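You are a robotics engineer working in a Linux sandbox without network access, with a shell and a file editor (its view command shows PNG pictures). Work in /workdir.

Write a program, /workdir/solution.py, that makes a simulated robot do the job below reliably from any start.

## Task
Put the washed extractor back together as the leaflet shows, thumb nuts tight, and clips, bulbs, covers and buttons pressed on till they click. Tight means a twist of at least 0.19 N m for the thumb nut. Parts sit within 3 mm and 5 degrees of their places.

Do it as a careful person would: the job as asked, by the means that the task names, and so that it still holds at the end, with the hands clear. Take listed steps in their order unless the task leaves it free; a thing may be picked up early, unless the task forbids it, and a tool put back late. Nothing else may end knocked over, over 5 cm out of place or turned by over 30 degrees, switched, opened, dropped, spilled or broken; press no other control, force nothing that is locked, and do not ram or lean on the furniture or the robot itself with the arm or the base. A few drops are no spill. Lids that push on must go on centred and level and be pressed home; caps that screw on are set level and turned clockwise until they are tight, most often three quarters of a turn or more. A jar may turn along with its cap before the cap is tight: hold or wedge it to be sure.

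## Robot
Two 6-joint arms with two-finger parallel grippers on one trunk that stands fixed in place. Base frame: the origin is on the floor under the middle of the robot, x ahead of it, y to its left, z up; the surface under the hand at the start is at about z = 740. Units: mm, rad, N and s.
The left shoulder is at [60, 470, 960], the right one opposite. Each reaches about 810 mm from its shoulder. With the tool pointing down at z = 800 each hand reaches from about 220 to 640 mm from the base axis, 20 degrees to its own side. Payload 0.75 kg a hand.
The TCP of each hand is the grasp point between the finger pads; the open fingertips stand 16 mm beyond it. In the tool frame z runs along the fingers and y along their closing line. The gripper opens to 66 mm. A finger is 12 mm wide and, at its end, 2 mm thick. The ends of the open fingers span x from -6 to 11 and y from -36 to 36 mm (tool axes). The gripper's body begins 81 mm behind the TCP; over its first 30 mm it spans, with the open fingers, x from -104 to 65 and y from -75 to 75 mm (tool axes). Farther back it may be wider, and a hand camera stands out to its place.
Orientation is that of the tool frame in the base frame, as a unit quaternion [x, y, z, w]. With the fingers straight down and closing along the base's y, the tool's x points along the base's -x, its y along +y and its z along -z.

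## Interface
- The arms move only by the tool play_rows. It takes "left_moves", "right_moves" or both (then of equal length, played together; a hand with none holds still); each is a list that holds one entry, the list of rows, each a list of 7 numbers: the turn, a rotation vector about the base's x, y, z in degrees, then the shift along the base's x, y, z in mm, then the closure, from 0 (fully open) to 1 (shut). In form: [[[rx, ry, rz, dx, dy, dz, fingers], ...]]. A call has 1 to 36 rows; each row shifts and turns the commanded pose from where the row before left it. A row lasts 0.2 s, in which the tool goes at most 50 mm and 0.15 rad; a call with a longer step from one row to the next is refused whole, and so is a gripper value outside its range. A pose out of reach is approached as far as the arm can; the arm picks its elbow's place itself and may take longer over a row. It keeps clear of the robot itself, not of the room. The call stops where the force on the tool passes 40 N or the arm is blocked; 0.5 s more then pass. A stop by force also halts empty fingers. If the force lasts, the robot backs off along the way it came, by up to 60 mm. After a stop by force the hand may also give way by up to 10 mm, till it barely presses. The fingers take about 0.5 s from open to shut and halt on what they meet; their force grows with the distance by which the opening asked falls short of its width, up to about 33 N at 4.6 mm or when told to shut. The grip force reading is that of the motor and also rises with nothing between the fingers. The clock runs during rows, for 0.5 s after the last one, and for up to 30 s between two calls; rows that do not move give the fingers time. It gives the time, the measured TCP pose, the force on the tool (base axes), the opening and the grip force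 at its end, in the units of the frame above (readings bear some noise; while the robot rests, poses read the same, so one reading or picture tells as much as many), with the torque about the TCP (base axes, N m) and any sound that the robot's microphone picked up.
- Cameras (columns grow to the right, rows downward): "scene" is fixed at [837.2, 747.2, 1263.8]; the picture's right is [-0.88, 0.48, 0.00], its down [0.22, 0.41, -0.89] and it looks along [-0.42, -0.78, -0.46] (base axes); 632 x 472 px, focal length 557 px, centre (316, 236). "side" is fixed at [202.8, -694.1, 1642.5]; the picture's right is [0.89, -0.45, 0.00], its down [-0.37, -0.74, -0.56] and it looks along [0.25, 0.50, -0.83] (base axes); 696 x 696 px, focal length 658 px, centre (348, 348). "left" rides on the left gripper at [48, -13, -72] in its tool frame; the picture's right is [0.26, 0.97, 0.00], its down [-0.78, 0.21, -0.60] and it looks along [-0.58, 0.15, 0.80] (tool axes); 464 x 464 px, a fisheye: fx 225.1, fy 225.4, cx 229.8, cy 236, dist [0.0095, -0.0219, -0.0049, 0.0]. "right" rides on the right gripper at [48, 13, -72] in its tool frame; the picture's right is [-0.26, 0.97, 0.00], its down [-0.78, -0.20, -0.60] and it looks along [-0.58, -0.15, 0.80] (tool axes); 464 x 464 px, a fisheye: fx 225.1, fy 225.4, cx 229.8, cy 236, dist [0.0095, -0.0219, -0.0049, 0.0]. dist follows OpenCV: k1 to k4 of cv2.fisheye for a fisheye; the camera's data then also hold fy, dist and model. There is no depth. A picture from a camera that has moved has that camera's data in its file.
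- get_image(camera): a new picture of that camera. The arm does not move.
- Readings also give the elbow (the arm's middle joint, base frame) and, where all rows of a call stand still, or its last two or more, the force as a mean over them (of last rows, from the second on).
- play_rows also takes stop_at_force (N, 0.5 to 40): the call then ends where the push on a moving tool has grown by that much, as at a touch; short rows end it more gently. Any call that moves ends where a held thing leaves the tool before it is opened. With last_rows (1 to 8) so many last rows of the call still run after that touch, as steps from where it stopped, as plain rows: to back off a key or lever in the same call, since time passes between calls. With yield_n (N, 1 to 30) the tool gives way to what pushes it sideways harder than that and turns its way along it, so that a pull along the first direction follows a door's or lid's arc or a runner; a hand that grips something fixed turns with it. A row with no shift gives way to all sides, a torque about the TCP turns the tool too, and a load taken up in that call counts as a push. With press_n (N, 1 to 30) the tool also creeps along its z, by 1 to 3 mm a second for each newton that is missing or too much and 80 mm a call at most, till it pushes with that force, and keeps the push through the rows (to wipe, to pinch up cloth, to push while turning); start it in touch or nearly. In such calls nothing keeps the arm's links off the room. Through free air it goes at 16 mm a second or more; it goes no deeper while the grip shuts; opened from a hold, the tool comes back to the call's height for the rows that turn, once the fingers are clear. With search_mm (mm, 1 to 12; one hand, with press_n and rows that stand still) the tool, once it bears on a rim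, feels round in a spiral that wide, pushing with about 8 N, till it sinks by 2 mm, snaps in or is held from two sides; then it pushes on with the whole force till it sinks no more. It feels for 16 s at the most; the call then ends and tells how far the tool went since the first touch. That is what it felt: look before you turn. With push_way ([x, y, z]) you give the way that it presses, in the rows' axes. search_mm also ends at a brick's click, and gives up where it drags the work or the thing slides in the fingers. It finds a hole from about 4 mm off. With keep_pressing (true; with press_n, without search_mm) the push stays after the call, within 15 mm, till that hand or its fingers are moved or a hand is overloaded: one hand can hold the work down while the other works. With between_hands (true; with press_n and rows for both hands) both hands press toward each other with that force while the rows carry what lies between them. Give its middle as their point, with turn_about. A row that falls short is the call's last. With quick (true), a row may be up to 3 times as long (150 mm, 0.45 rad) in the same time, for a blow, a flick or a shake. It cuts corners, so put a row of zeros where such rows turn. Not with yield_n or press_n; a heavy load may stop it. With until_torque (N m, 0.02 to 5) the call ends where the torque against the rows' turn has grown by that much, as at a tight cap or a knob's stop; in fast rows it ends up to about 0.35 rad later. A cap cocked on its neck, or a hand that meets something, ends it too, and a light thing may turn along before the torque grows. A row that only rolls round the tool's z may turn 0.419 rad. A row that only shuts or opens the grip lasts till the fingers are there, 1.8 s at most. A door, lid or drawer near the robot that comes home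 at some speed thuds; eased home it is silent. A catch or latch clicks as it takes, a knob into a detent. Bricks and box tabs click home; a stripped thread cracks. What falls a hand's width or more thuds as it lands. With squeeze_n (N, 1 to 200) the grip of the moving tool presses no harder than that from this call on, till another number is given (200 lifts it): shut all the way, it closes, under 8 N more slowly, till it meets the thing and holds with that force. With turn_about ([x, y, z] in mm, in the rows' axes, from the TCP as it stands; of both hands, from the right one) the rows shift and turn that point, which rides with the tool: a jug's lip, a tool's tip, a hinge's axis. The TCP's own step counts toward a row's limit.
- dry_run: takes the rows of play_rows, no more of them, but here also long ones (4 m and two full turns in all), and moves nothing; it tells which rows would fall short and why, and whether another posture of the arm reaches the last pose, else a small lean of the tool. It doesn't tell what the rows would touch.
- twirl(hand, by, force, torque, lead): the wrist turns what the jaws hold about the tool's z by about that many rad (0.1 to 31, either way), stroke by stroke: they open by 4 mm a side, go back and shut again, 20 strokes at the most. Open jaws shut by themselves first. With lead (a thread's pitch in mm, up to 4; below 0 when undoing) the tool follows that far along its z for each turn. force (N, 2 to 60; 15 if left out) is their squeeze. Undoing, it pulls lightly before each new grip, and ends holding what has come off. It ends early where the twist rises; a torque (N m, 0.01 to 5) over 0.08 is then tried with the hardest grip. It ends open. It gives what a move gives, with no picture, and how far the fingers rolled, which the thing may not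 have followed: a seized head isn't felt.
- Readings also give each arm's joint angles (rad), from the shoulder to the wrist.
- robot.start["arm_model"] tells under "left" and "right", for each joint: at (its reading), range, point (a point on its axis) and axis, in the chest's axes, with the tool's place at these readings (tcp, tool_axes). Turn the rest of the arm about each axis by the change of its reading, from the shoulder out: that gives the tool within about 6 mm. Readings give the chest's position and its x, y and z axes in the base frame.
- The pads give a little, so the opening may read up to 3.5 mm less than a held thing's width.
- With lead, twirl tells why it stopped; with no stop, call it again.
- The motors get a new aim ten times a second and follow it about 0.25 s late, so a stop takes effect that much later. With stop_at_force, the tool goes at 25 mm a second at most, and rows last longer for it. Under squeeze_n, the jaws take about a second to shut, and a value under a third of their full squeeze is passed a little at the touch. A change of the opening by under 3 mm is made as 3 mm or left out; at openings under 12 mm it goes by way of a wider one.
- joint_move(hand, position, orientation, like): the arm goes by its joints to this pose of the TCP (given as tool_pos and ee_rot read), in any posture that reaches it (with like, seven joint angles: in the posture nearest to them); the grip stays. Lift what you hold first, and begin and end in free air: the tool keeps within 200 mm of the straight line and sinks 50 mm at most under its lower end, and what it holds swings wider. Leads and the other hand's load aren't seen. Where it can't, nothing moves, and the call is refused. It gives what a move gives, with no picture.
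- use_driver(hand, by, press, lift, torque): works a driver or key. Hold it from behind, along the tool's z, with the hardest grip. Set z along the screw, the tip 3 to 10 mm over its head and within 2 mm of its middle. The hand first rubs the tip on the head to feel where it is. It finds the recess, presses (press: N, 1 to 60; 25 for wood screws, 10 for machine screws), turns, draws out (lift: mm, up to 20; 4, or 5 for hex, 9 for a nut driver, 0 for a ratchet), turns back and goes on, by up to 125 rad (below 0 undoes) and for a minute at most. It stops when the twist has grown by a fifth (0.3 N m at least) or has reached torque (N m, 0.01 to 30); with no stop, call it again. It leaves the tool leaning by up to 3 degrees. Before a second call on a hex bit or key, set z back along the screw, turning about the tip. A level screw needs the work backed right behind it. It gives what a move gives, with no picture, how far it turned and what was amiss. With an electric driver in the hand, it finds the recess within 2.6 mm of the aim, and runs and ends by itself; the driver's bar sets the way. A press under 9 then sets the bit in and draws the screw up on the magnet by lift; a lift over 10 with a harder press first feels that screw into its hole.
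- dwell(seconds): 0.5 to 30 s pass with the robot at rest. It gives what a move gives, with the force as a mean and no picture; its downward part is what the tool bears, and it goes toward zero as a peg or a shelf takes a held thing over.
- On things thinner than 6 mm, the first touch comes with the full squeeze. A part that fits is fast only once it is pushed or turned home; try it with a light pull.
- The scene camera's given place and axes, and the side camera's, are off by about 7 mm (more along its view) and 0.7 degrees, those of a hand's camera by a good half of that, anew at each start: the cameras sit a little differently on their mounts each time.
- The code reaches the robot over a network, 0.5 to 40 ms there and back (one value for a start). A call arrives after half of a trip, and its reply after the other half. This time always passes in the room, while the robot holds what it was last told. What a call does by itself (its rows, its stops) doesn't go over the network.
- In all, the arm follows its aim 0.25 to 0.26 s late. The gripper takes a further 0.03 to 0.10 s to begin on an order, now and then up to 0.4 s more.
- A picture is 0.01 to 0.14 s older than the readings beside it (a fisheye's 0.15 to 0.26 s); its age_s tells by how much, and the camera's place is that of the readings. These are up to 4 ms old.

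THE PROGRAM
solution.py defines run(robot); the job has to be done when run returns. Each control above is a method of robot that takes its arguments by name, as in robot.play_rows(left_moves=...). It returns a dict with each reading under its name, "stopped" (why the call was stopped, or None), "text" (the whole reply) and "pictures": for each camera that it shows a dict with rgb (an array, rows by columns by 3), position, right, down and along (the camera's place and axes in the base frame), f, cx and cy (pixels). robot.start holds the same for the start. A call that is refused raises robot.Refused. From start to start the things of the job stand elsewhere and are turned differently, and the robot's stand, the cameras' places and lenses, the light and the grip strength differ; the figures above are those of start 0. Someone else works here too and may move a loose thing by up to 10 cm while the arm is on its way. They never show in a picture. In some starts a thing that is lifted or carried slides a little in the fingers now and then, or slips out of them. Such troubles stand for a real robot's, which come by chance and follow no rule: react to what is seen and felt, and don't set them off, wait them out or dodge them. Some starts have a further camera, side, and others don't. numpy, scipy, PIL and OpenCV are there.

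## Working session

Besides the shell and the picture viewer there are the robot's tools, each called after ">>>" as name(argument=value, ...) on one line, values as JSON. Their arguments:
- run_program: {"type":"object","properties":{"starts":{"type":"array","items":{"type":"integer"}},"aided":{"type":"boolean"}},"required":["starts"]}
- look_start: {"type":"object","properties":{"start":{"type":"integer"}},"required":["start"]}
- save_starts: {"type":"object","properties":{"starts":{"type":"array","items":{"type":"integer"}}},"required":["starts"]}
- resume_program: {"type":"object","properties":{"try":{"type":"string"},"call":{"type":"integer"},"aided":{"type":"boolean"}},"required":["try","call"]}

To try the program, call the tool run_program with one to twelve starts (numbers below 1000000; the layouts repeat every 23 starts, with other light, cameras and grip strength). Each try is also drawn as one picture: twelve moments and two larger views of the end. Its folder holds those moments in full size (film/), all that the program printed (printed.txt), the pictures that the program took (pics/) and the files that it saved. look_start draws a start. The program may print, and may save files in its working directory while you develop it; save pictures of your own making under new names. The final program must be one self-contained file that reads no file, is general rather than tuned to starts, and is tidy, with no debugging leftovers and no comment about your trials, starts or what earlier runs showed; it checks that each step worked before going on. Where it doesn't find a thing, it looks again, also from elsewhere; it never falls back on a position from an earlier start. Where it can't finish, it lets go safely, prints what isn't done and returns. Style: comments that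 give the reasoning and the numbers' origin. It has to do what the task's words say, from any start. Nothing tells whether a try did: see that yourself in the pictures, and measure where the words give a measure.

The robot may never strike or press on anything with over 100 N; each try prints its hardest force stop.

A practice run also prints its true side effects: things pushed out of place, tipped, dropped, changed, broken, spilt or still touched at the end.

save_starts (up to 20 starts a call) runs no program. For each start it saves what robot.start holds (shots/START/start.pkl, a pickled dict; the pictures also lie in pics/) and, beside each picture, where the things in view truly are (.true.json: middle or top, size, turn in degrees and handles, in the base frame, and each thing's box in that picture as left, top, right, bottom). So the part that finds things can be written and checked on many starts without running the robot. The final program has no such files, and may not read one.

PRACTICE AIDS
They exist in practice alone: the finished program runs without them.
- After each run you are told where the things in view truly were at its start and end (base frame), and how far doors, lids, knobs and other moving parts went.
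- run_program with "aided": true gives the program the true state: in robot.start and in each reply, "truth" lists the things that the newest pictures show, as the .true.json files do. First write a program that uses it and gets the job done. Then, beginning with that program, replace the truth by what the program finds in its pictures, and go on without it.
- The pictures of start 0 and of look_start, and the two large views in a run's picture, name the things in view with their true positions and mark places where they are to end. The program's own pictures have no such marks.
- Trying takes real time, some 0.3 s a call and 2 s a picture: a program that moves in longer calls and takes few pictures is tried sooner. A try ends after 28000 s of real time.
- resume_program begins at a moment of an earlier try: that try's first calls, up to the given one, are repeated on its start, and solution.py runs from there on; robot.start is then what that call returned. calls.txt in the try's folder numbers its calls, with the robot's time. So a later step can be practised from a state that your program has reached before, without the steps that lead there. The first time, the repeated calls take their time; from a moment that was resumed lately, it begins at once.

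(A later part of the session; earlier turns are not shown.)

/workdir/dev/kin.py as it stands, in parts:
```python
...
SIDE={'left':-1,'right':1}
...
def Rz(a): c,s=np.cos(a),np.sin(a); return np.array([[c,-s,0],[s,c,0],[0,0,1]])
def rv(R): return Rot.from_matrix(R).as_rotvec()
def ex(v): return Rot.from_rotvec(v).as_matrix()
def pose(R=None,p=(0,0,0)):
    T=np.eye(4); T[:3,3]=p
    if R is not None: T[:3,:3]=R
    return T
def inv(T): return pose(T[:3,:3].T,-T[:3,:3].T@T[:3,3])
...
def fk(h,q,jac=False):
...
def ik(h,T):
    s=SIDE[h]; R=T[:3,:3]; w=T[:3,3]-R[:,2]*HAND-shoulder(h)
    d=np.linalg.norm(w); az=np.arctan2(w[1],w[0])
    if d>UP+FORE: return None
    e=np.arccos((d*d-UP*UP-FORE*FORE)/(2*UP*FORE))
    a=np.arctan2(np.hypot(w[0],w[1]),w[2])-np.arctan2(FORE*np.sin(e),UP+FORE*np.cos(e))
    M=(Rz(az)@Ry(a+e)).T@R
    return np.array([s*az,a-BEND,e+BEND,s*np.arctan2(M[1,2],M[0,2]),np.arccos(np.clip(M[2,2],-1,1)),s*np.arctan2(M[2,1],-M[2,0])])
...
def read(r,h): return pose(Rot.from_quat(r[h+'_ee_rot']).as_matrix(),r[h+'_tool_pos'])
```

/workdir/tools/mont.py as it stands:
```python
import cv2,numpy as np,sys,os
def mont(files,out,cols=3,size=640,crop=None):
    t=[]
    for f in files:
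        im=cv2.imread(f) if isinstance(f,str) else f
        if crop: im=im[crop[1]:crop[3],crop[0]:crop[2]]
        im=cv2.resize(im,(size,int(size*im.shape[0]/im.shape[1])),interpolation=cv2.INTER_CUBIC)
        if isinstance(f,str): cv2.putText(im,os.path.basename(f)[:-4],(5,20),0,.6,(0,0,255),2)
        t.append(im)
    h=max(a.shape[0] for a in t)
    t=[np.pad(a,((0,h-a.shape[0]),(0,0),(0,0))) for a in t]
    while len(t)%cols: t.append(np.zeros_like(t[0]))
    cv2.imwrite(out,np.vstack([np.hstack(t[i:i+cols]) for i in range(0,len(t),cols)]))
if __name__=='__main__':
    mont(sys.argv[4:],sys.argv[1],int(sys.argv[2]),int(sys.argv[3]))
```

>>> run_program(starts=[3,4,10], aided=true)

```text
start 3: the program ran to its end; ended at 114 s after 104 calls; force stops 0; side effects: none; picture: runs/004_start3/film.png
truly, at the start (base frame, mm): countertop extractor middle [465.0, -79.0, 773.0], turned -90.0 degrees; fan impeller middle [352.0, 300.0, 758.0], turned -90.0 degrees; fan guard middle [387.0, -457.0, 754.0], turned -90.0 degrees; charcoal filter middle [570.0, 300.0, 755.0], turned -90.0 degrees; grease filter middle [570.0, 185.0, 755.0], turned -90.0 degrees; charcoal filter middle [569.0, -344.0, 755.0], turned -90.0 degrees; grease filter middle [570.0, -459.0, 755.0], turned -90.0 degrees; grease cup middle [462.0, 310.0, 760.0], turned -90.0 degrees; thumb nut middle [470.0, 210.0, 751.0], turned -90.0 degrees; thumb nut middle [470.0, -369.0, 751.0], turned -90.0 degrees; thumb nut middle [314.0, -375.0, 751.0], turned -90.0 degrees; filter clip middle [470.0, 152.0, 753.0], turned -90.0 degrees; plug-in bulb middle [680.0, 366.0, 748.0], turned 22.0 degrees; lamp cover middle [474.0, 404.0, 757.0], turned 99.0 degrees; filter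 clip middle [294.0, -182.0, 749.0], turned 146.0 degrees; plug-in bulb middle [263.0, -395.0, 748.0], turned 96.0 degrees
truly, at the end (base frame, mm): countertop extractor middle [465.0, -79.0, 773.0], turned -90.0 degrees; fan impeller middle [352.0, 300.0, 758.0], turned -90.0 degrees; fan guard middle [387.0, -457.0, 754.0], turned -90.0 degrees; charcoal filter middle [570.0, 300.0, 755.0], turned -90.0 degrees; grease filter middle [570.0, 185.0, 755.0], turned -90.0 degrees; charcoal filter middle [569.0, -344.0, 755.0], turned -90.0 degrees; grease filter middle [570.0, -459.0, 755.0], turned -90.0 degrees; grease cup middle [462.0, 310.0, 760.0], turned -90.0 degrees; thumb nut middle [470.0, 210.0, 751.0], turned -90.0 degrees; thumb nut middle [470.0, -369.0, 751.0], turned -90.0 degrees; thumb nut middle [314.0, -375.0, 751.0], turned -90.0 degrees; filter clip middle [470.0, 152.0, 753.0], turned -90.0 degrees; plug-in bulb middle [680.0, 366.0, 748.0], turned 22.0 degrees; lamp cover middle [474.0, 404.0, 757.0], turned 99.0 degrees; filter clip middle [294.0, -182.0, 749.0], turned 146.0 degrees; plug-in bulb middle [263.0, -395.0, 748.0], turned 96.0 degrees
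/workdir/runs/004_start3 True 2 1798235260.9768944
right hand would fall short: row 1 (row 1: joint 2 at its end (1 is at the shoulder); short by 83.0 mm and 0.0 rad; no clear posture reaches the last pose from here)
1798235365.9861584

start 4: the program ran to its end; ended at 117 s after 104 calls; force stops 0; side effects: none; picture: runs/004_start4/film.png
truly, at the start (base frame, mm): countertop extractor middle [462.0, 10.0, 773.0], turned -90.0 degrees; fan impeller middle [352.0, 400.0, 758.0], turned -90.0 degrees; fan guard middle [380.0, -366.0, 754.0], turned -92.0 degrees; charcoal filter middle [557.0, 382.0, 755.0], turned 92.0 degrees; grease filter middle [570.0, 285.0, 755.0], turned -90.0 degrees; charcoal filter middle [567.0, -260.0, 755.0], turned -92.0 degrees; grease filter middle [563.0, -375.0, 755.0], turned -92.0 degrees; grease cup middle [704.0, 429.0, 756.0], turned 22.0 degrees; thumb nut middle [469.0, 340.0, 751.0], turned 159.0 degrees; thumb nut middle [466.0, -282.0, 751.0], turned -92.0 degrees; thumb nut middle [269.0, -152.0, 747.0], turned -17.0 degrees; filter clip middle [470.0, 252.0, 753.0], turned -90.0 degrees; plug-in bulb middle [296.0, -29.0, 748.0], turned -160.0 degrees; lamp cover middle [337.0, 252.0, 761.0], turned -90.0 degrees; filter clip middle [294.0, -85.0, 749.0], turned -91.0 degrees; plug-in bulb middle [610.0, 36.0, 748.0], turned 161.0 degrees
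truly, at the end (base frame, mm): countertop extractor middle [462.0, 10.0, 773.0], turned -90.0 degrees; fan impeller middle [352.0, 400.0, 758.0], turned -90.0 degrees; fan guard middle [380.0, -366.0, 754.0], turned -92.0 degrees; charcoal filter middle [557.0, 382.0, 755.0], turned 92.0 degrees; grease filter middle [570.0, 285.0, 755.0], turned -90.0 degrees; charcoal filter middle [567.0, -260.0, 755.0], turned -92.0 degrees; grease filter middle [563.0, -375.0, 755.0], turned -92.0 degrees; grease cup middle [704.0, 429.0, 756.0], turned 22.0 degrees; thumb nut middle [469.0, 340.0, 751.0], turned 159.0 degrees; thumb nut middle [466.0, -282.0, 751.0], turned -92.0 degrees; thumb nut middle [269.0, -152.0, 747.0], turned -17.0 degrees; filter clip middle [470.0, 252.0, 753.0], turned -90.0 degrees; plug-in bulb middle [296.0, -29.0, 748.0], turned -160.0 degrees; lamp cover middle [337.0, 252.0, 761.0], turned -90.0 degrees; filter clip middle [294.0, -85.0, 749.0], turned -91.0 degrees; plug-in bulb middle [610.0, 36.0, 748.0], turned 161.0 degrees
/workdir/runs/004_start4 True 2 1798235262.549042
right hand would fall short: row 1 (row 1: joint 2 at its end (1 is at the shoulder); short by 280.0 mm and 0.0 rad; no clear posture reaches the last pose from here)
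1798235369.5114305

start 10: the program ran to its end; ended at 118 s after 104 calls; force stops 0; side effects: none; picture: runs/004_start10/film.png
truly, at the start (base frame, mm): countertop extractor middle [519.0, -36.0, 773.0], turned -90.0 degrees; fan impeller middle [402.0, 350.0, 758.0], turned -90.0 degrees; fan guard middle [438.0, -450.0, 754.0], turned -89.0 degrees; charcoal filter middle [620.0, 350.0, 755.0], turned -90.0 degrees; grease filter middle [620.0, 235.0, 755.0], turned -90.0 degrees; charcoal filter middle [618.0, -334.0, 755.0], turned -89.0 degrees; grease filter middle [621.0, -449.0, 755.0], turned -89.0 degrees; grease cup middle [512.0, 360.0, 760.0], turned -90.0 degrees; thumb nut middle [520.0, 260.0, 751.0], turned -90.0 degrees; thumb nut middle [456.0, -355.0, 751.0], turned 100.0 degrees; thumb nut middle [405.0, -324.0, 751.0], turned -32.0 degrees; filter clip middle [520.0, 202.0, 753.0], turned -90.0 degrees; plug-in bulb middle [426.0, 229.0, 752.0], turned -70.0 degrees; lamp cover middle [548.0, 496.0, 757.0], turned -73.0 degrees; filter clip middle [518.0, -308.0, 753.0], turned -89.0 degrees; plug-in bulb middle [362.0, -326.0, 752.0], turned 125.0 degrees
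truly, at the end (base frame, mm): countertop extractor middle [519.0, -36.0, 773.0], turned -90.0 degrees; fan impeller middle [402.0, 350.0, 758.0], turned -90.0 degrees; fan guard middle [438.0, -450.0, 754.0], turned -89.0 degrees; charcoal filter middle [620.0, 350.0, 755.0], turned -90.0 degrees; grease filter middle [620.0, 235.0, 755.0], turned -90.0 degrees; charcoal filter middle [618.0, -334.0, 755.0], turned -89.0 degrees; grease filter middle [621.0, -449.0, 755.0], turned -89.0 degrees; grease cup middle [512.0, 360.0, 760.0], turned -90.0 degrees; thumb nut middle [520.0, 260.0, 751.0], turned -90.0 degrees; thumb nut middle [456.0, -355.0, 751.0], turned 100.0 degrees; thumb nut middle [405.0, -324.0, 751.0], turned -32.0 degrees; filter clip middle [520.0, 202.0, 753.0], turned -90.0 degrees; plug-in bulb middle [426.0, 229.0, 752.0], turned -70.0 degrees; lamp cover middle [548.0, 496.0, 757.0], turned -73.0 degrees; filter clip middle [518.0, -308.0, 753.0], turned -89.0 degrees; plug-in bulb middle [362.0, -326.0, 752.0], turned 125.0 degrees
/workdir/runs/004_start10 True 2 1798235258.7925732
right hand would fall short: row 1 (row 1: the arm is stretched; short by 64.0 mm and 0.0 rad; no clear posture reaches the last pose from here)
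1798235366.2604961
```

```bash
cd /workdir
cat > dev/vis.py <<'E'
import numpy as np, cv2
from kin import *
class View:
    def __init__(s,c):
        s.rgb=c['rgb']; s.img=c['rgb'].astype(np.float32)
        s.f=np.array([c['f'],c.get('fy',c['f'])]); s.c=np.array([c['cx'],c['cy']]); s.k=c.get('dist')
        R=np.array([c['right'],c['down'],c['along']]).T
        s.T=pose(Rot.from_matrix(R).as_matrix(),c['position'])
    def proj(s,P):
        P=np.asarray(P,float)
        if s.k is None: return P[...,:2]/P[...,2:]*s.f+s.c
        r=np.hypot(P[...,0],P[...,1])+1e-9; t=np.arctan2(r,P[...,2]); t2=np.minimum(t*t,1.7); k=s.k
        return P[...,:2]*(t*(1+t2*(k[0]+t2*(k[1]+t2*(k[2]+t2*k[3]))))/r)[...,None]*s.f+s.c
    def ray(s,uv):
        x=(np.asarray(uv,float)-s.c)/s.f
        if s.k is None:
            d=np.concatenate([x,np.ones(x.shape[:-1]+(1,))],-1); return d/np.linalg.norm(d,axis=-1,keepdims=True)
        rd=np.hypot(x[...,0],x[...,1])+1e-12; t=rd.copy(); k=s.k
        for _ in range(8):
            t2=np.minimum(t*t,1.7); t=rd/(1+t2*(k[0]+t2*(k[1]+t2*(k[2]+t2*k[3]))))
        return np.concatenate([x*(np.sin(t)/rd)[...,None],np.cos(t)[...,None]],-1)
    def at(s,uv,img=None):
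        uv=np.asarray(uv,np.float32)
        return cv2.remap(s.img if img is None else img,uv[...,0],uv[...,1],cv2.INTER_LINEAR)
def ap(T,P): return np.asarray(P)@T[:3,:3].T+T[:3,3]
def ortho(v,Tco,z,x0,x1,y0,y1,res):
    X,Y=np.meshgrid(np.arange(x0,x1,res),np.arange(y1,y0,-res))
    uv=v.proj(ap(Tco,np.stack([X,Y,np.full_like(X,z)],-1))).astype(np.float32)
    return cv2.remap(v.rgb,uv[...,0],uv[...,1],cv2.INTER_CUBIC)
def load(png):
    import json
    c=json.load(open(png[:-4]+'.json')); c['rgb']=cv2.imread(png)[...,::-1].copy(); return View(c)
E
cat > /tmp/a.py <<'E'
import sys; sys.path.insert(0,'/workdir/dev')
from vis import *
from scipy.optimize import least_squares
np.set_printoptions(suppress=True,precision=2,linewidth=200)
# hand-picked points (640-px tiles) in four pictures
pts={'002':dict(red=(317,190),green=(367,181),yel=(414,175),cFL=(508,131),cFR=(99,221),p1=(183,203),p2=(259,179),p3=(268,221),p4=(196,242),wl1=(409,237),wr1=(229,279),wr2=(153,301),wl2=(493,230),wr3=(266,369)),
'004':dict(red=(932-640,79),green=(1001-640,68),yel=(1066-640,65),cFR=(675-640,158),p1=(757-640,116),p2=(852-640,72),p3=(863-640,125),p4=(772-640,162),wl1=(1066-640,154),wl2=(1172-640,152),wr1=(812-640,214),wr2=(724-640,252),wr3=(870-640,349)),
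'009':dict(red=(327,838-640),green=(417,824-640),yel=(493,818-640),cFR=(13,895-640),p1=(102,862-640),p2=(217,817-640),p3=(240,894-640),p4=(133,926-640)),
'011':dict(red=(1187-640,812-640),cFR=(776-640,818-640),p1=(974-640,780-640),p2=(1118-640,768-640),p3=(1122-640,845-640),p4=(989-640,865-640),wr1=(1033-640,935-640),wr2=(876-640,966-640),wr3=(1040-640,1062-640),wr4=(933-640,1080-640),cBR=(919-640,1098-640)),
'013':dict(red=(1406-1280,901-640),green=(1468-1280,879-640),yel=(1545-1280,856-640),cFL=(1739-1280,754-640),wl1=(1559-1280,962-640),wl2=(1704-1280,934-640),wl3=(1600-1280,1077-640),wl4=(1706-1280,1058-640),cBL=(1722-1280,1073-640))}
X0=dict(red=(-13,-80),green=(-51,-80),yel=(-89,-80),p1=(90,-97),p2=(30,-97),p3=(30,-63),p4=(90,-63),wl1=(-80,-20),wl2=(-160,-20),wl3=(-80,90),wl4=(-160,90),wr1=(80,-20),wr2=(160,-20),wr3=(80,90),wr4=(160,90))
fix=dict(cFL=(-180,-113),cFR=(180,-113),cBR=(180,113),cBL=(-180,113))
V={k:load(f'/workdir/runs/003_start0/pics/{k}_right.png') for k in pts}
B=pose(Rz(np.radians(-91)),[480,-145,785]); N=list(X0)
def res(x):
    X={**fix,**dict(zip(N,x[:2*len(N)].reshape(-1,2)))}; o=[]
    for (k,p),d in zip(pts.items(),x[2*len(N):].reshape(-1,6)):
        T=inv(V[k].T@pose(ex(d[3:]),d[:3]))@B
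        for n,uv in p.items(): o+=list(V[k].proj(ap(T,[*X[n],0]))-((np.array(uv)+.5)*464/640-.5))
    return o
r=least_squares(res,np.r_[np.ravel(list(X0.values())),np.zeros(30)],loss='soft_l1')
print(np.abs(r.fun).mean(),dict(zip(N,r.x[:2*len(N)].reshape(-1,2).round(1).tolist())))
for k,d in zip(pts,r.x[2*len(N):].reshape(-1,6)): print(k,V[k].T[:3,:3]@d[:3],np.degrees(V[k].T[:3,:3]@d[3:]))
d=r.x[2*len(N):].reshape(-1,6)[1]; v=V['004']
cv2.imwrite('/workdir/v/a.png',ortho(v,inv(v.T@pose(ex(d[3:]),d[:3]))@B,0,-200,200,-130,130,0.33)[...,::-1])
E
python3 /tmp/a.py
```

```text
0.4164430839926691 {'red': [-13.4, -78.9], 'green': [-51.3, -79.1], 'yel': [-88.6, -79.4], 'p1': [92.0, -99.9], 'p2': [27.7, -99.0], 'p3': [29.1, -63.1], 'p4': [92.6, -62.7], 'wl1': [-80.0, -24.4], 'wl2': [-157.9, -24.4], 'wl3': [-81.8, 83.7], 'wl4': [-163.1, 85.5], 'wr1': [77.2, -22.2], 'wr2': [161.0, -21.9], 'wr3': [77.9, 88.0], 'wr4': [160.5, 89.1]}
002 [ 3.87  7.82 -3.57] [1.09 0.13 1.96]
004 [ 2.85  6.02 -7.18] [0.94 0.07 2.15]
009 [-4.4   5.4  -5.89] [ 1.1  -2.48  1.81]
011 [ 0.86  4.96 -3.52] [ 0.69 -0.62  1.26]
013 [-0.43 -0.48 -5.09] [ 3.3  -0.16  2.59]
```

View /workdir/v/a.png

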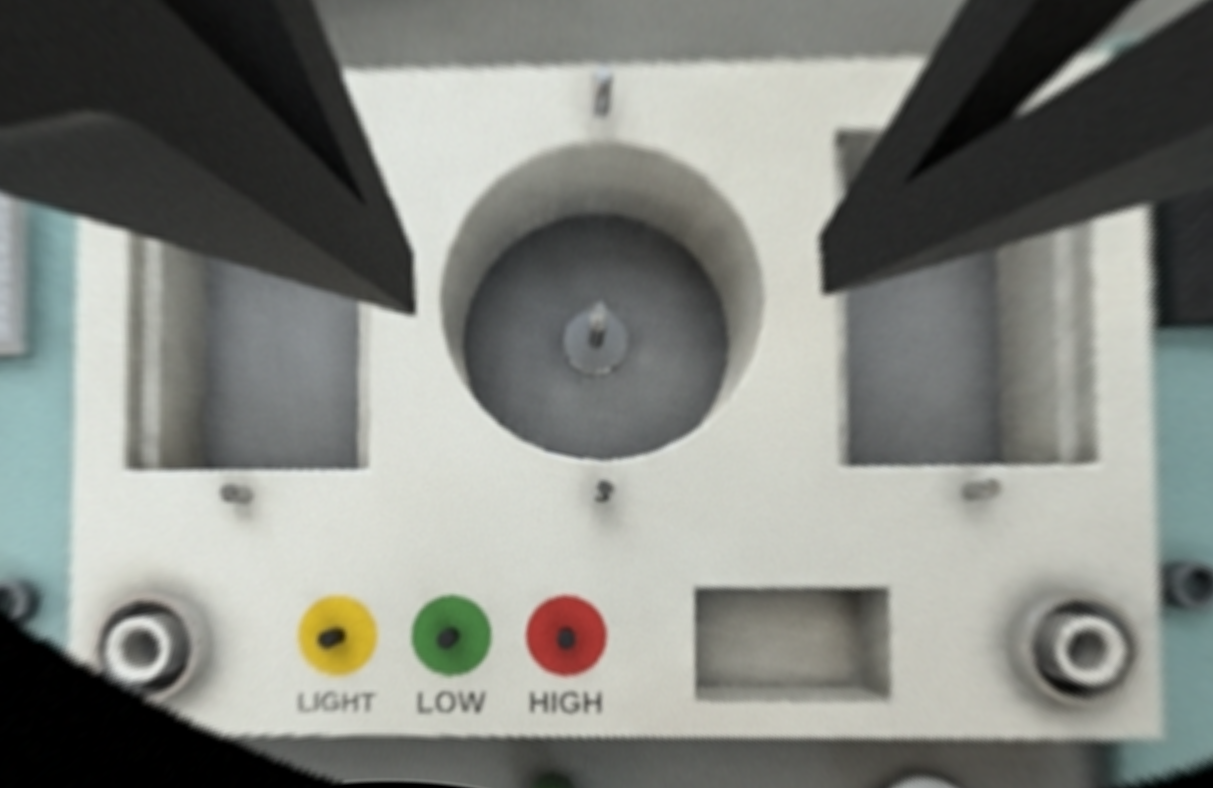

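```bash
cd /workdir; cat >> dev/vis.py <<'E'

# ---- edges: arrays (n,6): point, tangent; the face lies left of the tangent seen from above
def line(a,b,step=4.,trim=2.):
    a,b=np.array(a,float),np.array(b,float); L=np.linalg.norm(b-a); t=(b-a)/L
    n=step if isinstance(step,int) else max(2,int((L-2*trim)/step)+1)
    s=np.linspace(trim,L-trim,n)[:,None]
    return np.hstack([a+s*t,np.tile(t,(n,1))])
def circle(x,y,z,r,n):
    a=(np.arange(n)+.5)*2*np.pi/n; c,s=np.cos(a),np.sin(a)
    return np.stack([x+r*c,y+r*s,z+0*a,-s,c,0*a],1)
def rect(x,y,z,w,h,nx,ny,trim=2.):
    c=[(x-w/2,y-h/2,z),(x+w/2,y-h/2,z),(x+w/2,y+h/2,z),(x-w/2,y+h/2,z)]
    return np.vstack([line(c[i],c[(i+1)%4],(nx,ny)[i%2],trim) for i in range(4)])
def flip(e): return e*[1,1,1,-1,-1,-1]
def normals(v,T,E):
    P=ap(T,E[:,:3]); uv=v.proj(P); t=v.proj(P+.2*E[:,3:6]@T[:3,:3].T)-uv
    t/=np.linalg.norm(t,axis=1,keepdims=True)+1e-9
    return P,uv,np.stack([t[:,1],-t[:,0]],1),t     # normal points to the face
def search(v,img,uv,n,t,reach,bad=None):
    s=np.arange(-reach-1,reach+1.01,.5)
    g=uv[:,None]+s[None,:,None]*n[:,None]
    p=sum(v.at(g+k*t[:,None],img) for k in(-.8,0,.8))/3
    d=(p[:,3:]-p[:,:-3])/1.5; sm=(s[3:]+s[:-3])/2
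    pk=(d[:,1:-1]>=d[:,:-2])&(d[:,1:-1]>d[:,2:])
    sc=np.where(pk,np.maximum(d[:,1:-1],0)**.5*np.exp(-.5*(sm[1:-1]/reach)**2),0)
    i=sc.argmax(1)+1; r=np.arange(len(uv)); a,b,c=d[r,i-1],d[r,i],d[r,i+1]
    off=sm[i]+.25*(a-c)/np.minimum(a-2*b+c,-1e-6)
    ok=sc.max(1)>0
    if bad is not None: ok&=v.at(uv,bad)<.01
    return np.where(ok,off,0),np.where(ok,b,0)
def darkmask(v):
    g=cv2.GaussianBlur(v.img.max(2),(0,0),1.5); m=(g<62).astype(np.uint8)
    m=cv2.morphologyEx(m,cv2.MORPH_OPEN,np.ones((3,3)))
    n,l,st,_=cv2.connectedComponentsWithStats(m); big=np.isin(l,[i for i in range(1,n) if st[i,4]>3000])
    return cv2.dilate(big.astype(np.uint8),np.ones((11,11))).astype(np.float32)
def jac(v,P,n):
    J=np.stack([((v.proj(P+.05*e)-v.proj(P-.05*e))*n).sum(1)*10 for e in np.eye(3)],1)
    return J
def fit(v,T,E,img,bad,reaches=(14,10,7,5,3,2,2)):
    for reach in reaches:
        P,uv,n,t=normals(v,T,E); off,st=search(v,img,uv,n,t,reach,bad)
        J=jac(v,P,n); J=np.hstack([J,np.cross(P,J)]); w0=np.clip((st-3)/12,0,1); x=np.zeros(6)
        for k in(1,.5,.3,.2):
            w=w0/(1+((off-J@x)/max(reach*k,.5))**2)**2
            x=np.linalg.solve(J.T@(J*w[:,None])+np.diag([.01]*3+[100]*3),J.T@(w*off))
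        T=pose(ex(x[3:]),x[:3])@T
    return T,off-J@x,w
E
cat > dev/ba_body.py <<'E'
import sys,glob,pickle; sys.path.insert(0,'/workdir/dev')
from vis import *
np.set_printoptions(suppress=True,precision=2,linewidth=200)
par=dict(hy=32.,hr=53.,wx=120.,wy=32.,ww=82.,wh=112.,px=60.,py=-80.,pw=63.,ph=37.,b0=-13.,b1=-51.,b2=-89.,by=-79.,br=13.,hx=0.,wxl=-120.,bias=0.)
def model(p):
    return np.vstack([rect(0,0,0,360,226,60,40),flip(circle(p['hx'],p['hy'],0,p['hr'],60)),flip(rect(p['wx'],p['wy'],0,p['ww'],p['wh'],16,22)),flip(rect(p['wxl'],p['wy'],0,p['ww'],p['wh'],16,22)),
      flip(rect(p['px'],p['py'],0,p['pw'],p['ph'],14,8))]+[flip(circle(p[k],p['by'],0,p['br'],24)) for k in('b0','b1','b2')])
data=[]
for s in (3,4,10):
    d=pickle.load(open(f'/workdir/runs/004_start{s}/log.pkl','rb')); b=d['body']
    B=pose(Rz(np.radians(b['yaw'])),b['centre'][:2]+[790])
    for e in d['log']:
        if 'pic' in e:
            v=View(e['pic']); v.g=v.img.min(2); v.bad=darkmask(v); del v.img
            data.append(dict(s=s,e=e,v=v,B=B,T=inv(v.T)@B))
E=model(par)
for d in data:
    v=d['v']; best=None
    for k in range(12):
        rng=np.random.default_rng(k); T0=pose(ex(rng.normal(0,.025,3)*(k>0)),rng.normal(0,4,3)*(k>0))@d['T']
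        T,r,w=fit(v,T0,E,v.g,v.bad,(20,14,10,7,5,3,2,2))
        if best is None or w.sum()>best[0]: best=(w.sum(),T)
    d['T']=best[1]; d['w']=best[0]
print(np.array([d['w'] for d in data]).round())
good=[d for d in data if d['w']>100]; N=list(par)
for it in range(6):
    E=model(par); dE=[(model({**par,k:par[k]+.01})-E)[:,:3]*100 for k in N]
    H=np.zeros((len(N),)*2); g=np.zeros(len(N)); rs=[]
    for d in good:
        v=d['v']; d['T'],_,_=fit(v,d['T'],E,v.g,v.bad,(2,2)); T=d['T']
        P,uv,n,t=normals(v,T,E); off,st=search(v,v.g,uv,n,t,2,v.bad); off=off-par['bias']
        J=jac(v,P,n); A=np.hstack([J,np.cross(P,J)]); Bm=np.stack([(J*(x@T[:3,:3].T)).sum(1) for x in dE],1); Bm[:,-1]=1
        w=np.clip((st-3)/12,0,1)/(1+(off/.6)**2)**2; W=w[:,None]
        K=np.linalg.solve(A.T@(A*W),A.T@(Bm*W)); Bp=Bm-A@K
        H+=Bp.T@(Bp*W); g+=Bp.T@(w*off); rs.append(np.sqrt((w*off**2).sum()/w.sum()))
    x=np.linalg.solve(H,g)
    for k,a in zip(N,x): par[k]+=a
print({k:round(float(a),2) for k,a in par.items()},np.mean(rs))
pickle.dump([dict(s=d['s'],h=d['e']['h'],r=d['e']['r'],cmd=d['e']['cmd'],pic=d['e']['pic'],T=d['T'],B=d['B'],w=d['w']) for d in data],open('/workdir/dev/cal.pkl','wb'))
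E
time python3 dev/ba_body.py
```

```text
Traceback (most recent call last):
  File "/workdir/dev/ba_body.py", line 21, in <module>
    T,r,w=fit(v,T0,E,v.g,v.bad,(20,14,10,7,5,3,2,2))
          ~~~^^^^^^^^^^^^^^^^^^^^^^^^^^^^^^^^^^^^^^^
  File "/workdir/dev/vis.py", line 73, in fit
    P,uv,n,t=normals(v,T,E); off,st=search(v,img,uv,n,t,reach,bad)
                                    ~~~~~~^^^^^^^^^^^^^^^^^^^^^^^^
  File "/workdir/dev/vis.py", line 61, in search
    if bad is not None: ok&=v.at(uv,bad)<.01
                        ^^^^^^^^^^^^^^^^^^^^
ValueError: non-broadcastable output operand with shape (528,) doesn't match the broadcast shape (528,528)

real	0m2.536s
user	0m2.419s
sys	0m0.315s
```

```bash
cd /workdir; sed -i 's/ok&=v.at(uv,bad)<.01/ok\&=v.at(uv[None],bad)[0]<.01/' dev/vis.py; export OMP_NUM_THREADS=1 OPENBLAS_NUM_THREADS=1; time python3 dev/ba_body.py
```

```text
[143. 177. 259. 270. 134. 167. 188. 101. 186. 127. 166. 231. 173. 237. 220. 303. 280. 254. 207. 238. 256. 173. 259. 228. 183.  90. 153.  94.  94. 246. 196. 203. 253. 130. 118. 117. 112. 118. 129.
 182. 188. 158. 159. 149. 201. 101. 246. 146. 109. 106. 158. 190. 191. 167. 193. 229. 145. 151. 232. 130. 139. 157. 191. 116. 226. 104. 188. 217. 174. 146. 138. 240. 184. 216. 207. 205. 244. 186.
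 173.  94. 186. 221. 221. 190. 127. 191. 200. 142. 158. 133. 232. 151. 264. 101. 114. 114. 223. 276. 165.]
{'hy': 32.38, 'hr': 54.57, 'wx': 120.33, 'wy': 32.35, 'ww': 84.28, 'wh': 114.62, 'px': 62.27, 'py': -82.9, 'pw': 63.9, 'ph': 37.81, 'b0': -11.82, 'b1': -50.0, 'b2': -88.2, 'by': -80.06, 'br': 13.45, 'hx': 0.04, 'wxl': -120.37, 'bias': -0.29} 0.217678834169352
real	0m19.790s
user	0m19.332s
sys	0m0.417s
```

```bash
cd /workdir; export OMP_NUM_THREADS=1 OPENBLAS_NUM_THREADS=1
python3 - <<'E'
import re
s=open('dev/ba_body.py').read()
s=re.sub(r"par=dict\(.*\)","par=dict(hy=32.3,hr=54.5,wy=32.3,ww=84.,wh=114.4,px=62.,py=-82.7,pw=64.,ph=38.,b0=-12.,b1=-50.,b2=-88.,by=-80.,br=13.4,hx=0.,W=360.,H=226.,cx=0.,bias=-0.29)",s,1)
s=s.replace("rect(0,0,0,360,226","rect(p['cx'],0,0,p['W'],p['H']").replace("p['wx']","120").replace("p['wxl']","-120")
open('dev/ba_body.py','w').write(s)
E
python3 dev/ba_body.py
cat > /tmp/b.py <<'E'
import sys,pickle; sys.path.insert(0,'/workdir/dev'); sys.path.insert(0,'/workdir/tools')
from vis import *
from mont import mont
src=open('/workdir/dev/ba_body.py').read(); exec(src[src.index('par=dict'):src.index('data=[]')])
D=pickle.load(open('/workdir/dev/cal.pkl','rb')); E=model(par)
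o=[]
for i in np.argsort([d['w'] for d in D])[[0,1,2,4,7,12]]:
    d=D[i]; v=View(d['pic']); im=cv2.resize(v.rgb[...,::-1],None,fx=2,fy=2,interpolation=cv2.INTER_CUBIC)
    for u in v.proj(ap(d['T'],E[:,:3])): cv2.circle(im,tuple(((u*2+.5)*8).astype(int)),12,(255,0,255),-1,cv2.LINE_AA,3)
    cv2.putText(im,str(i),(10,40),0,1,(0,0,255),2);o.append(im)
mont(o,'/workdir/v/a.png',3,600)
E
python3 /tmp/b.py
```

```text
[143. 172. 249. 259. 149. 169. 181. 152. 170. 133. 170. 226. 191. 204. 250. 264. 247. 267. 234. 241. 235. 203. 272. 215. 196. 121. 154.  87. 109. 198. 185. 220. 237. 152. 169. 192. 158. 200. 185.
 258. 266. 242. 225. 197. 275. 177. 322. 203. 172. 173. 196. 272. 243. 248. 231. 274. 174. 201. 235. 208. 211. 215. 262. 134. 284. 159. 140. 201. 196. 192. 159. 177. 161. 214. 225. 244. 248. 191.
 232. 143. 142. 240. 167. 211. 193. 217. 210. 184. 191. 220. 259. 204. 283. 128. 143. 121. 260. 281. 185.]
{'hy': 32.28, 'hr': 54.41, 'wy': 32.26, 'ww': 84.04, 'wh': 114.32, 'px': 62.16, 'py': -82.76, 'pw': 63.68, 'ph': 37.84, 'b0': -11.76, 'b1': -49.83, 'b2': -87.92, 'by': -79.86, 'br': 13.42, 'hx': 0.08, 'W': 358.98, 'H': 225.45, 'cx': 0.01, 'bias': -0.28} 0.215032701489123<stdin>:3: DeprecationWarning: 'count' is passed as positional argument
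```

View /workdir/v/a.png

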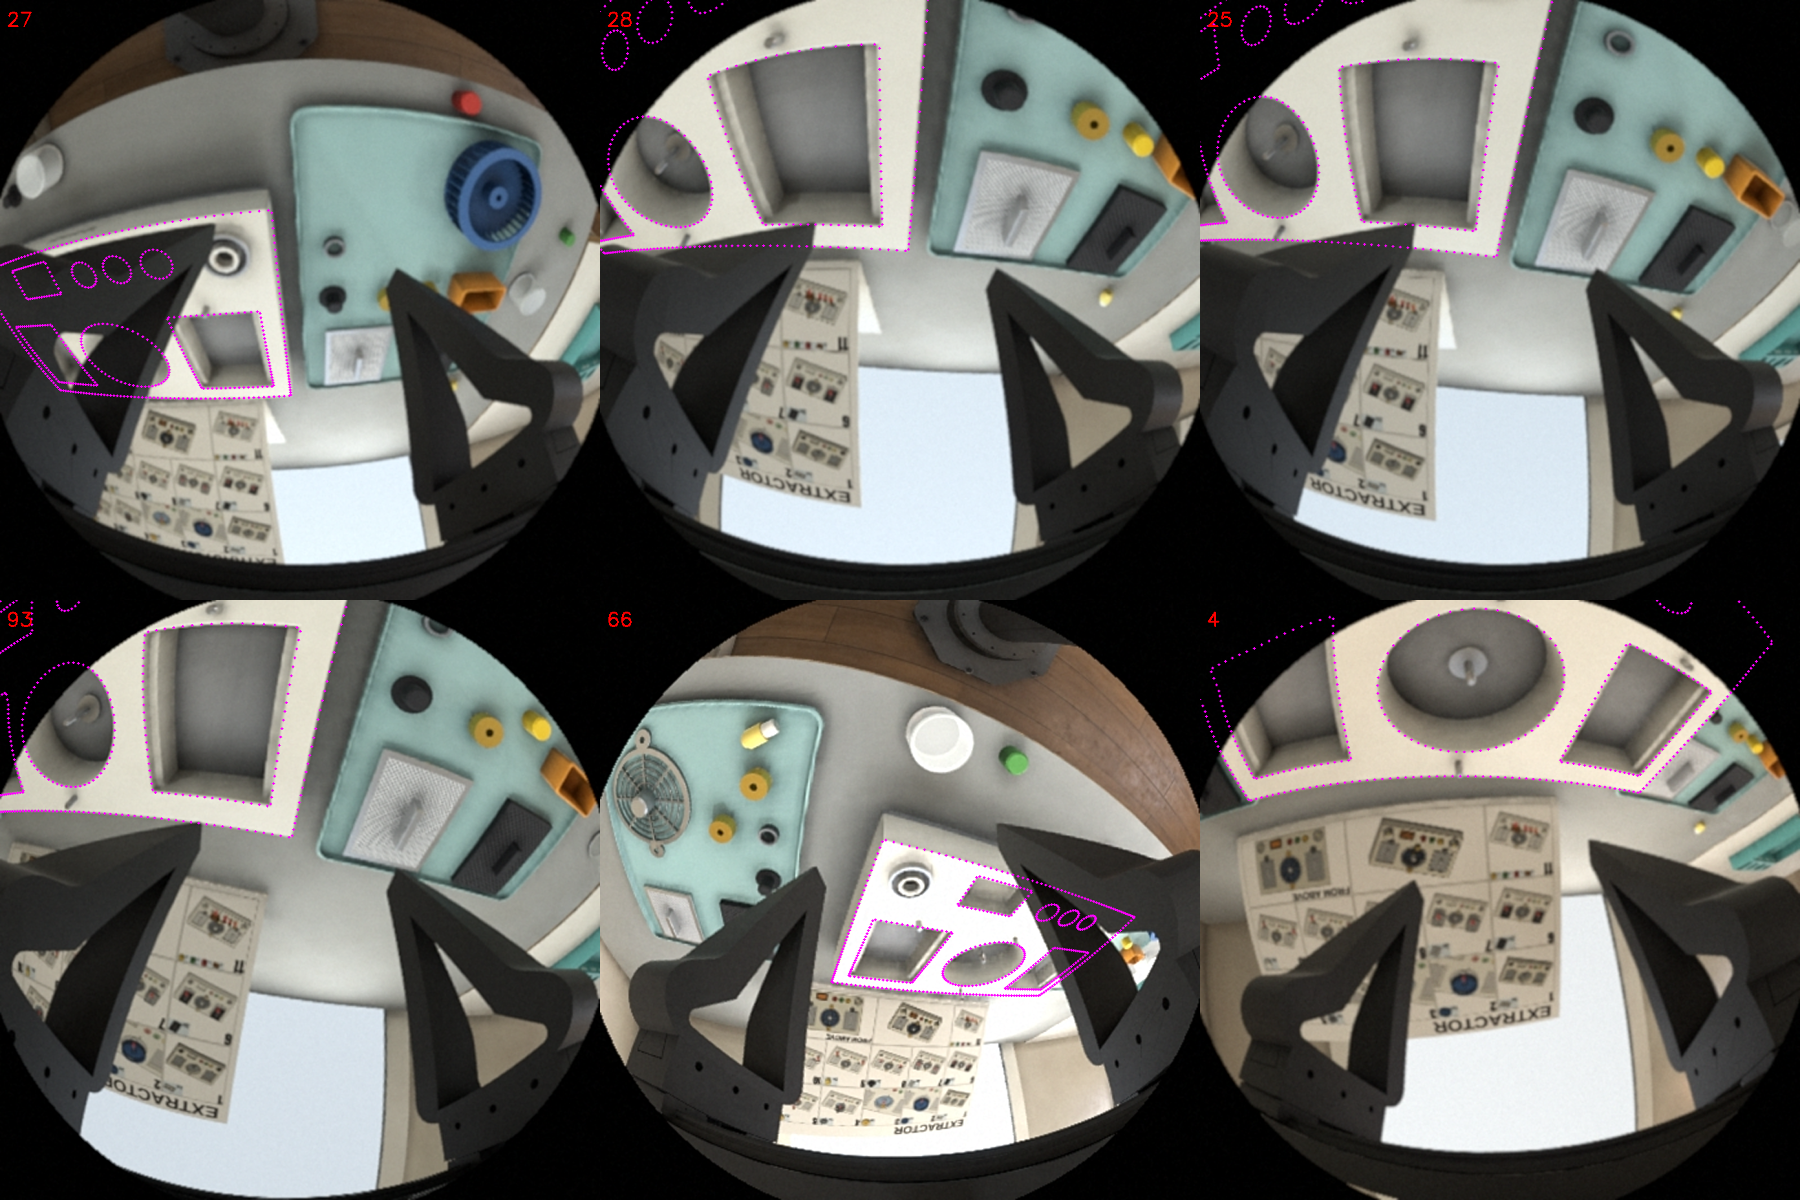

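```bash
cd /workdir; export OMP_NUM_THREADS=1 OPENBLAS_NUM_THREADS=1
cat > /tmp/c.py <<'E'
import sys,pickle; sys.path.insert(0,'/workdir/dev')
from vis import *
from scipy.optimize import least_squares
np.set_printoptions(suppress=True,precision=2,linewidth=220)
D=pickle.load(open('/workdir/dev/cal.pkl','rb'))
for h in SIDE:
    X=np.array([inv(read(d['r'],h))@View(d['pic']).T for d in D if d['h']==h]); print(h,X[:,:3,3].mean(0),X[:,:3,3].std(0),np.round(Rot.from_matrix(X[:,:3,:3]).mean().as_matrix().T,4).tolist())
    globals()['X'+h]=pose(Rot.from_matrix(X[:,:3,:3]).mean().as_matrix(),X[:,:3,3].mean(0))
def grav(h,q):
    T,J,at=fk(h,q,True); ax=J[3:].T; g=np.array([0,0,-9.81e-3])
    ms=[(0.8,(at[0]+at[2])/2,1),(0.9,(at[2]+at[3])/2,2),(1.0,at[3]+T[:3,2]*80,5)]
    return np.array([sum(np.dot(np.cross(c-at[j],m*g),ax[j]) for m,c,l in ms if l>=j) for j in range(6)])
for s in(3,4,10):
    S=[d for d in D if d['s']==s]
    for d in S:
        h=d['h']; d['Tr']=View(d['pic']).T@inv(globals()['X'+h]); d['q']=ik(h,d['Tr']); d['g']=grav(h,d['q']); d['J']=fk(h,d['q'],True)[1]
        d['tau']=d['J'].T@np.r_[np.array(d['r'][h+'_wrist_force'])*1e-3,d['r'][h+'_wrist_torque']]
    for mode in(0,1,2):
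        def res(x,js=False):
            B=pose(None,x[:3])@S[0]['B']@pose(Rz(x[3]/57.3)); o=[]
            for d in S:
                h=d['h']; y=x[4:34] if h=='left' else x[34:]
                q=d['q']+(y[:6]+y[12:18]*d['g']*(mode>0)+y[18:24]*np.tanh(d['g']/.1)*(mode>1)+y[24:30]*d['tau']*(mode>1))/57.3
                X=globals()['X'+h]@pose(ex(y[9:12]/57.3),y[6:9]); M=B@inv(d['T'])@inv(X); P=fk(h,q)
                e=np.r_[M[:3,3]-P[:3,3],rv(M[:3,:3]@P[:3,:3].T)]
                o.append(np.linalg.solve(d['J'],e)*57.3 if js else e*[1,1,1,200,200,200])
            if js: return np.array(o)
            pr=np.r_[x[:4]/[.3,.3,20,.3],x[4:]/np.tile([3]*6+[3,3,3,.3,.3,.3]+[3]*18,2)]
            return np.r_[np.ravel(o),pr*.5]
        r=least_squares(res,np.zeros(64),loss='soft_l1'); e=r.fun[:-64].reshape(-1,6)
        print(s,mode,'rms',np.sqrt((e**2).mean(0)),'body',r.x[:4])
        if mode!=1:
          for y in(r.x[4:34],r.x[34:]): print('    off',y[:6],'he',y[6:12],*(['comp',y[12:18],'\n         lash',y[18:24],'tau',y[24:]] if mode else []))
        if mode==1 and s==3:
            for d,e in list(zip(S,res(r.x,True)))[:17]: print('      ',e,d['g'],d['tau'],np.degrees(ik(d['h'],d['cmd'])-d['q']))
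E
python3 /tmp/c.py
```

```text
left [ 48.25 -12.85 -72.89] [0.21 0.3  0.2 ] [[0.2559, 0.9667, 0.0002], [-0.7752, 0.2053, -0.5974], [-0.5776, 0.1527, 0.8019]]
right [ 49.06  12.78 -71.57] [0.58 0.69 0.33] [[-0.2558, 0.9667, 0.001], [-0.7759, -0.2047, -0.5968], [-0.5767, -0.1534, 0.8024]]
3 0 rms [0.95 0.92 0.72 0.57 0.55 0.73] body [1.45 1.37 2.63 0.36]
    off [ 1.47  0.52 -0.87 -3.9   0.07  1.41] he [-1.95  1.29 -1.94  0.17  0.12  0.09]
    off [ 0.6  -0.1  -0.03 -0.91 -1.23 -1.17] he [-1.99 -3.68 -8.22 -0.39  0.04  0.04]
3 1 rms [0.98 0.89 0.68 0.53 0.54 0.72] body [1.16 0.59 1.71 0.29]
       [-0.   -0.27  0.32 -0.01 -0.16  0.22] [0.   9.07 4.24 0.   0.09 0.  ] [0.01 0.27 1.63 0.04 1.23 0.06] [ 0.61  0.46 -0.99 -1.28 -0.17  0.42]
       [ 0.04 -0.26  0.51 -0.1  -0.19  0.15] [ 0.    9.98  4.32  0.32  0.14 -0.  ] [-0.9   1.09  2.62  0.24  1.78 -0.05] [-0.15  1.27 -2.86 -0.25  1.52  0.5 ]
       [ 0.11  0.06 -0.04 -0.26 -0.07  0.25] [ 0.    5.85  3.73 -0.03  0.29 -0.  ] [-0.1   0.11 -1.75  0.05 -0.97  0.05] [ 0.42  0.07 -0.32 -2.94 -0.72  2.48]
       [ 0.01  0.07 -0.12  0.06  0.01 -0.03] [ 0.    6.92  4.    0.01  0.2  -0.  ] [ 0.1   0.71  2.25 -0.02  1.16 -0.11] [ 0.86  1.04 -1.57 -2.04  0.21  2.08]
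       [ 0.06 -0.16 -0.04  0.15  0.32 -0.21] [0.   8.79 4.38 0.17 0.37 0.  ] [ 0.03  0.29  2.11  0.17  1.24 -0.05] [ 0.18  1.12 -2.43 -1.25  1.08  1.44]
       [ 0.07  0.16 -0.18  0.1   0.01  0.13] [ 0.    5.75  3.85  0.01  0.08 -0.  ] [ 0.14  0.37 -1.76  0.09 -1.32  0.07] [ 0.31  0.38 -0.32 -1.38 -0.4   0.96]
       [ 0.13 -0.91  1.64 -0.15 -1.07  0.25] [ 0.    9.84  4.28 -0.02  0.02  0.  ] [ 0.05  1.32  3.06 -0.04  2.39  0.09] [ 0.22  1.22 -2.49 -1.14  0.45  0.15]
       [-0.1   0.18 -0.19  0.09  0.01 -0.17] [ 0.   10.8   4.41 -0.16  0.15  0.  ] [ 0.43  2.14  3.09 -0.12  2.69  0.02] [ 0.47 -0.28  0.02 -1.36 -1.64  0.03]
       [-0.   -0.07  0.14 -0.   -0.23 -0.15] [ 0.    9.82  4.47  0.07  0.27 -0.  ] [-0.3   0.69 -1.37 -0.16 -1.47 -0.09] [ 0.49 -0.83 -1.15 -1.44  0.47  1.26]
       [-0.31  0.08 -0.3   0.83  0.38 -0.89] [ 0.    9.62  4.4   0.03  0.42 -0.  ] [ 0.43 -0.12 -2.1   0.07 -1.36  0.03] [ 0.29 -0.57 -1.   -2.13 -0.01  1.53]
       [ 0.01  0.11 -0.1  -0.01  0.09  0.06] [0.   7.21 3.69 0.06 0.04 0.  ] [-0.04  0.64 -1.66 -0.19 -1.38 -0.1 ] [ 0.25  0.23 -0.81 -0.07  0.29  0.64]
       [ 0.03 -0.    0.07  0.01 -0.14  0.13] [ 0.    8.73  4.11 -0.02  0.06  0.  ] [ 0.2  -0.15  1.78  0.11  1.42  0.1 ] [ 0.14  0.49 -1.1  -1.21 -0.1  -0.01]
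       [ 0.03 -0.25  0.27  0.01 -0.    0.03] [ 0.    8.83  4.22  0.17  0.22 -0.  ] [ 0.12 -0.94 -0.59 -0.12 -0.09 -0.09] [ 0.35  1.12 -1.63 -0.76  1.05  0.73]
       [-0.02  0.13  0.17 -0.66 -0.39  0.38] [ 0.    7.48  3.83  0.1   0.35 -0.  ] [ 0.02  0.3  -1.81 -0.07 -0.83  0.04] [ 0.4  -0.22 -0.65 -3.82  0.48  3.57]
       [-0.01  0.28 -0.34 -0.01  0.14 -0.06] [ 0.    9.72  4.33  0.17  0.19 -0.  ] [-0.57  0.31  2.28 -0.04  1.79 -0.08] [ 0.36  1.21 -2.66 -0.3   1.32  0.49]
       [ 0.2   0.06 -0.17 -0.46  0.08  0.62] [ 0.    5.51  3.56 -0.17  0.14  0.  ] [-0.12  0.13 -1.97  0.23 -1.13  0.01] [ 0.57 -0.29  0.64 -1.05 -2.54  0.59]
       [ 0.22 -0.08 -0.05 -0.47  0.06  0.66] [ 0.    5.25  3.51 -0.17  0.14 -0.  ] [ 0.16 -1.11 -1.07  0.25 -0.12  0.06] [ 0.68  0.84  0.58 -0.9  -2.92  0.55]
3 2 rms [0.95 0.87 0.65 0.55 0.53 0.69] body [1.08 0.62 1.73 0.29]
    off [ 1.53  0.68 -0.68 -3.83  0.04  1.37] he [-2.06  1.99 -2.37  0.03  0.14  0.11] comp [-0.   -0.06  0.09  0.83 -0.24  0.  ] 
         lash [ 0.    0.68 -0.68 -0.12  0.06  0.  ] tau [ 0.04 -0.01 -0.   -0.05 -0.01 -0.98]
    off [ 0.59 -0.2  -0.2  -0.94 -1.33 -1.09] he [-2.01 -4.78 -7.29 -0.35  0.05  0.04] comp [-0.    0.    0.16 -0.2   0.36 -0.  ] 
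         lash [ 0.   -0.2  -0.2  -0.01 -0.04 -0.  ] tau [-0.06  0.03 -0.01  0.16  0.02  0.5 ]
4 0 rms [0.71 0.34 0.49 0.48 0.63 0.32] body [ 1.32 -0.43  3.21  0.01]
    off [-0.37 -0.39  0.3   1.44 -0.85 -3.44] he [ 0.57  0.64 -3.49 -0.4  -0.05 -0.01]
    off [ 1.14  0.35 -0.73 -2.81  0.18 -4.05] he [-2.59  0.28  2.13  0.03 -0.1  -0.09]
4 1 rms [0.7  0.34 0.51 0.47 0.61 0.32] body [ 1.24 -0.31  2.65  0.01]
4 2 rms [0.68 0.32 0.5  0.47 0.62 0.29] body [ 1.1  -0.27  2.48  0.  ]
    off [-0.36 -0.08 -0.21  1.45 -0.91 -3.44] he [ 0.53  0.45 -3.2  -0.45 -0.06 -0.01] comp [-0.   -0.03  0.22 -0.07  0.08 -0.  ] 
         lash [-0.   -0.08 -0.21  0.03 -0.1  -0.  ] tau [-0.02  0.03 -0.02 -0.02  0.07 -0.27]
    off [ 1.17  0.32 -0.6  -2.81  0.16 -3.99] he [-2.56  0.28  2.29 -0.03 -0.09 -0.08] comp [-0.   -0.03  0.12 -0.37 -0.48  0.  ] 
         lash [-0.    0.32 -0.6   0.14  0.09  0.  ] tau [ 0.02 -0.01  0.01 -0.16 -0.02  0.71]
10 0 rms [0.62 0.6  0.57 0.37 0.37 0.38] body [-0.71  1.47  2.8   0.57]
    off [-0.8   0.13 -0.24  1.32  1.54  1.58] he [-0.75  1.2   5.78 -0.03  0.33  0.22]
    off [ 0.07 -0.39  0.38  0.07 -0.78 -1.42] he [-3.32  0.82 -3.08 -0.48 -0.25 -0.16]
10 1 rms [0.54 0.62 0.52 0.37 0.4  0.37] body [-0.73  0.85  3.09  0.53]
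10 2 rms [0.53 0.57 0.51 0.36 0.36 0.36] body [-0.62  0.79  3.24  0.52]
    off [-0.76  0.24 -0.27  1.3   1.35  1.6 ] he [-0.78  1.75  5.78  0.06  0.35  0.23] comp [-0.   -0.03  0.05 -0.64 -0.43  0.  ] 
         lash [ 0.    0.24 -0.27  0.05  0.25 -0.  ] tau [-0.05 -0.03 -0.   -0.11  0.03 -1.53]
    off [ 0.02 -0.31 -0.47  0.06 -0.74 -1.42] he [-3.3   0.57 -2.81 -0.4  -0.25 -0.16] comp [-0.    0.    0.36  0.09  0.24  0.  ] 
         lash [-0.   -0.31 -0.47 -0.06 -0.16  0.  ] tau [ 0.01 -0.02  0.01 -0.   -0.03  0.29]
```

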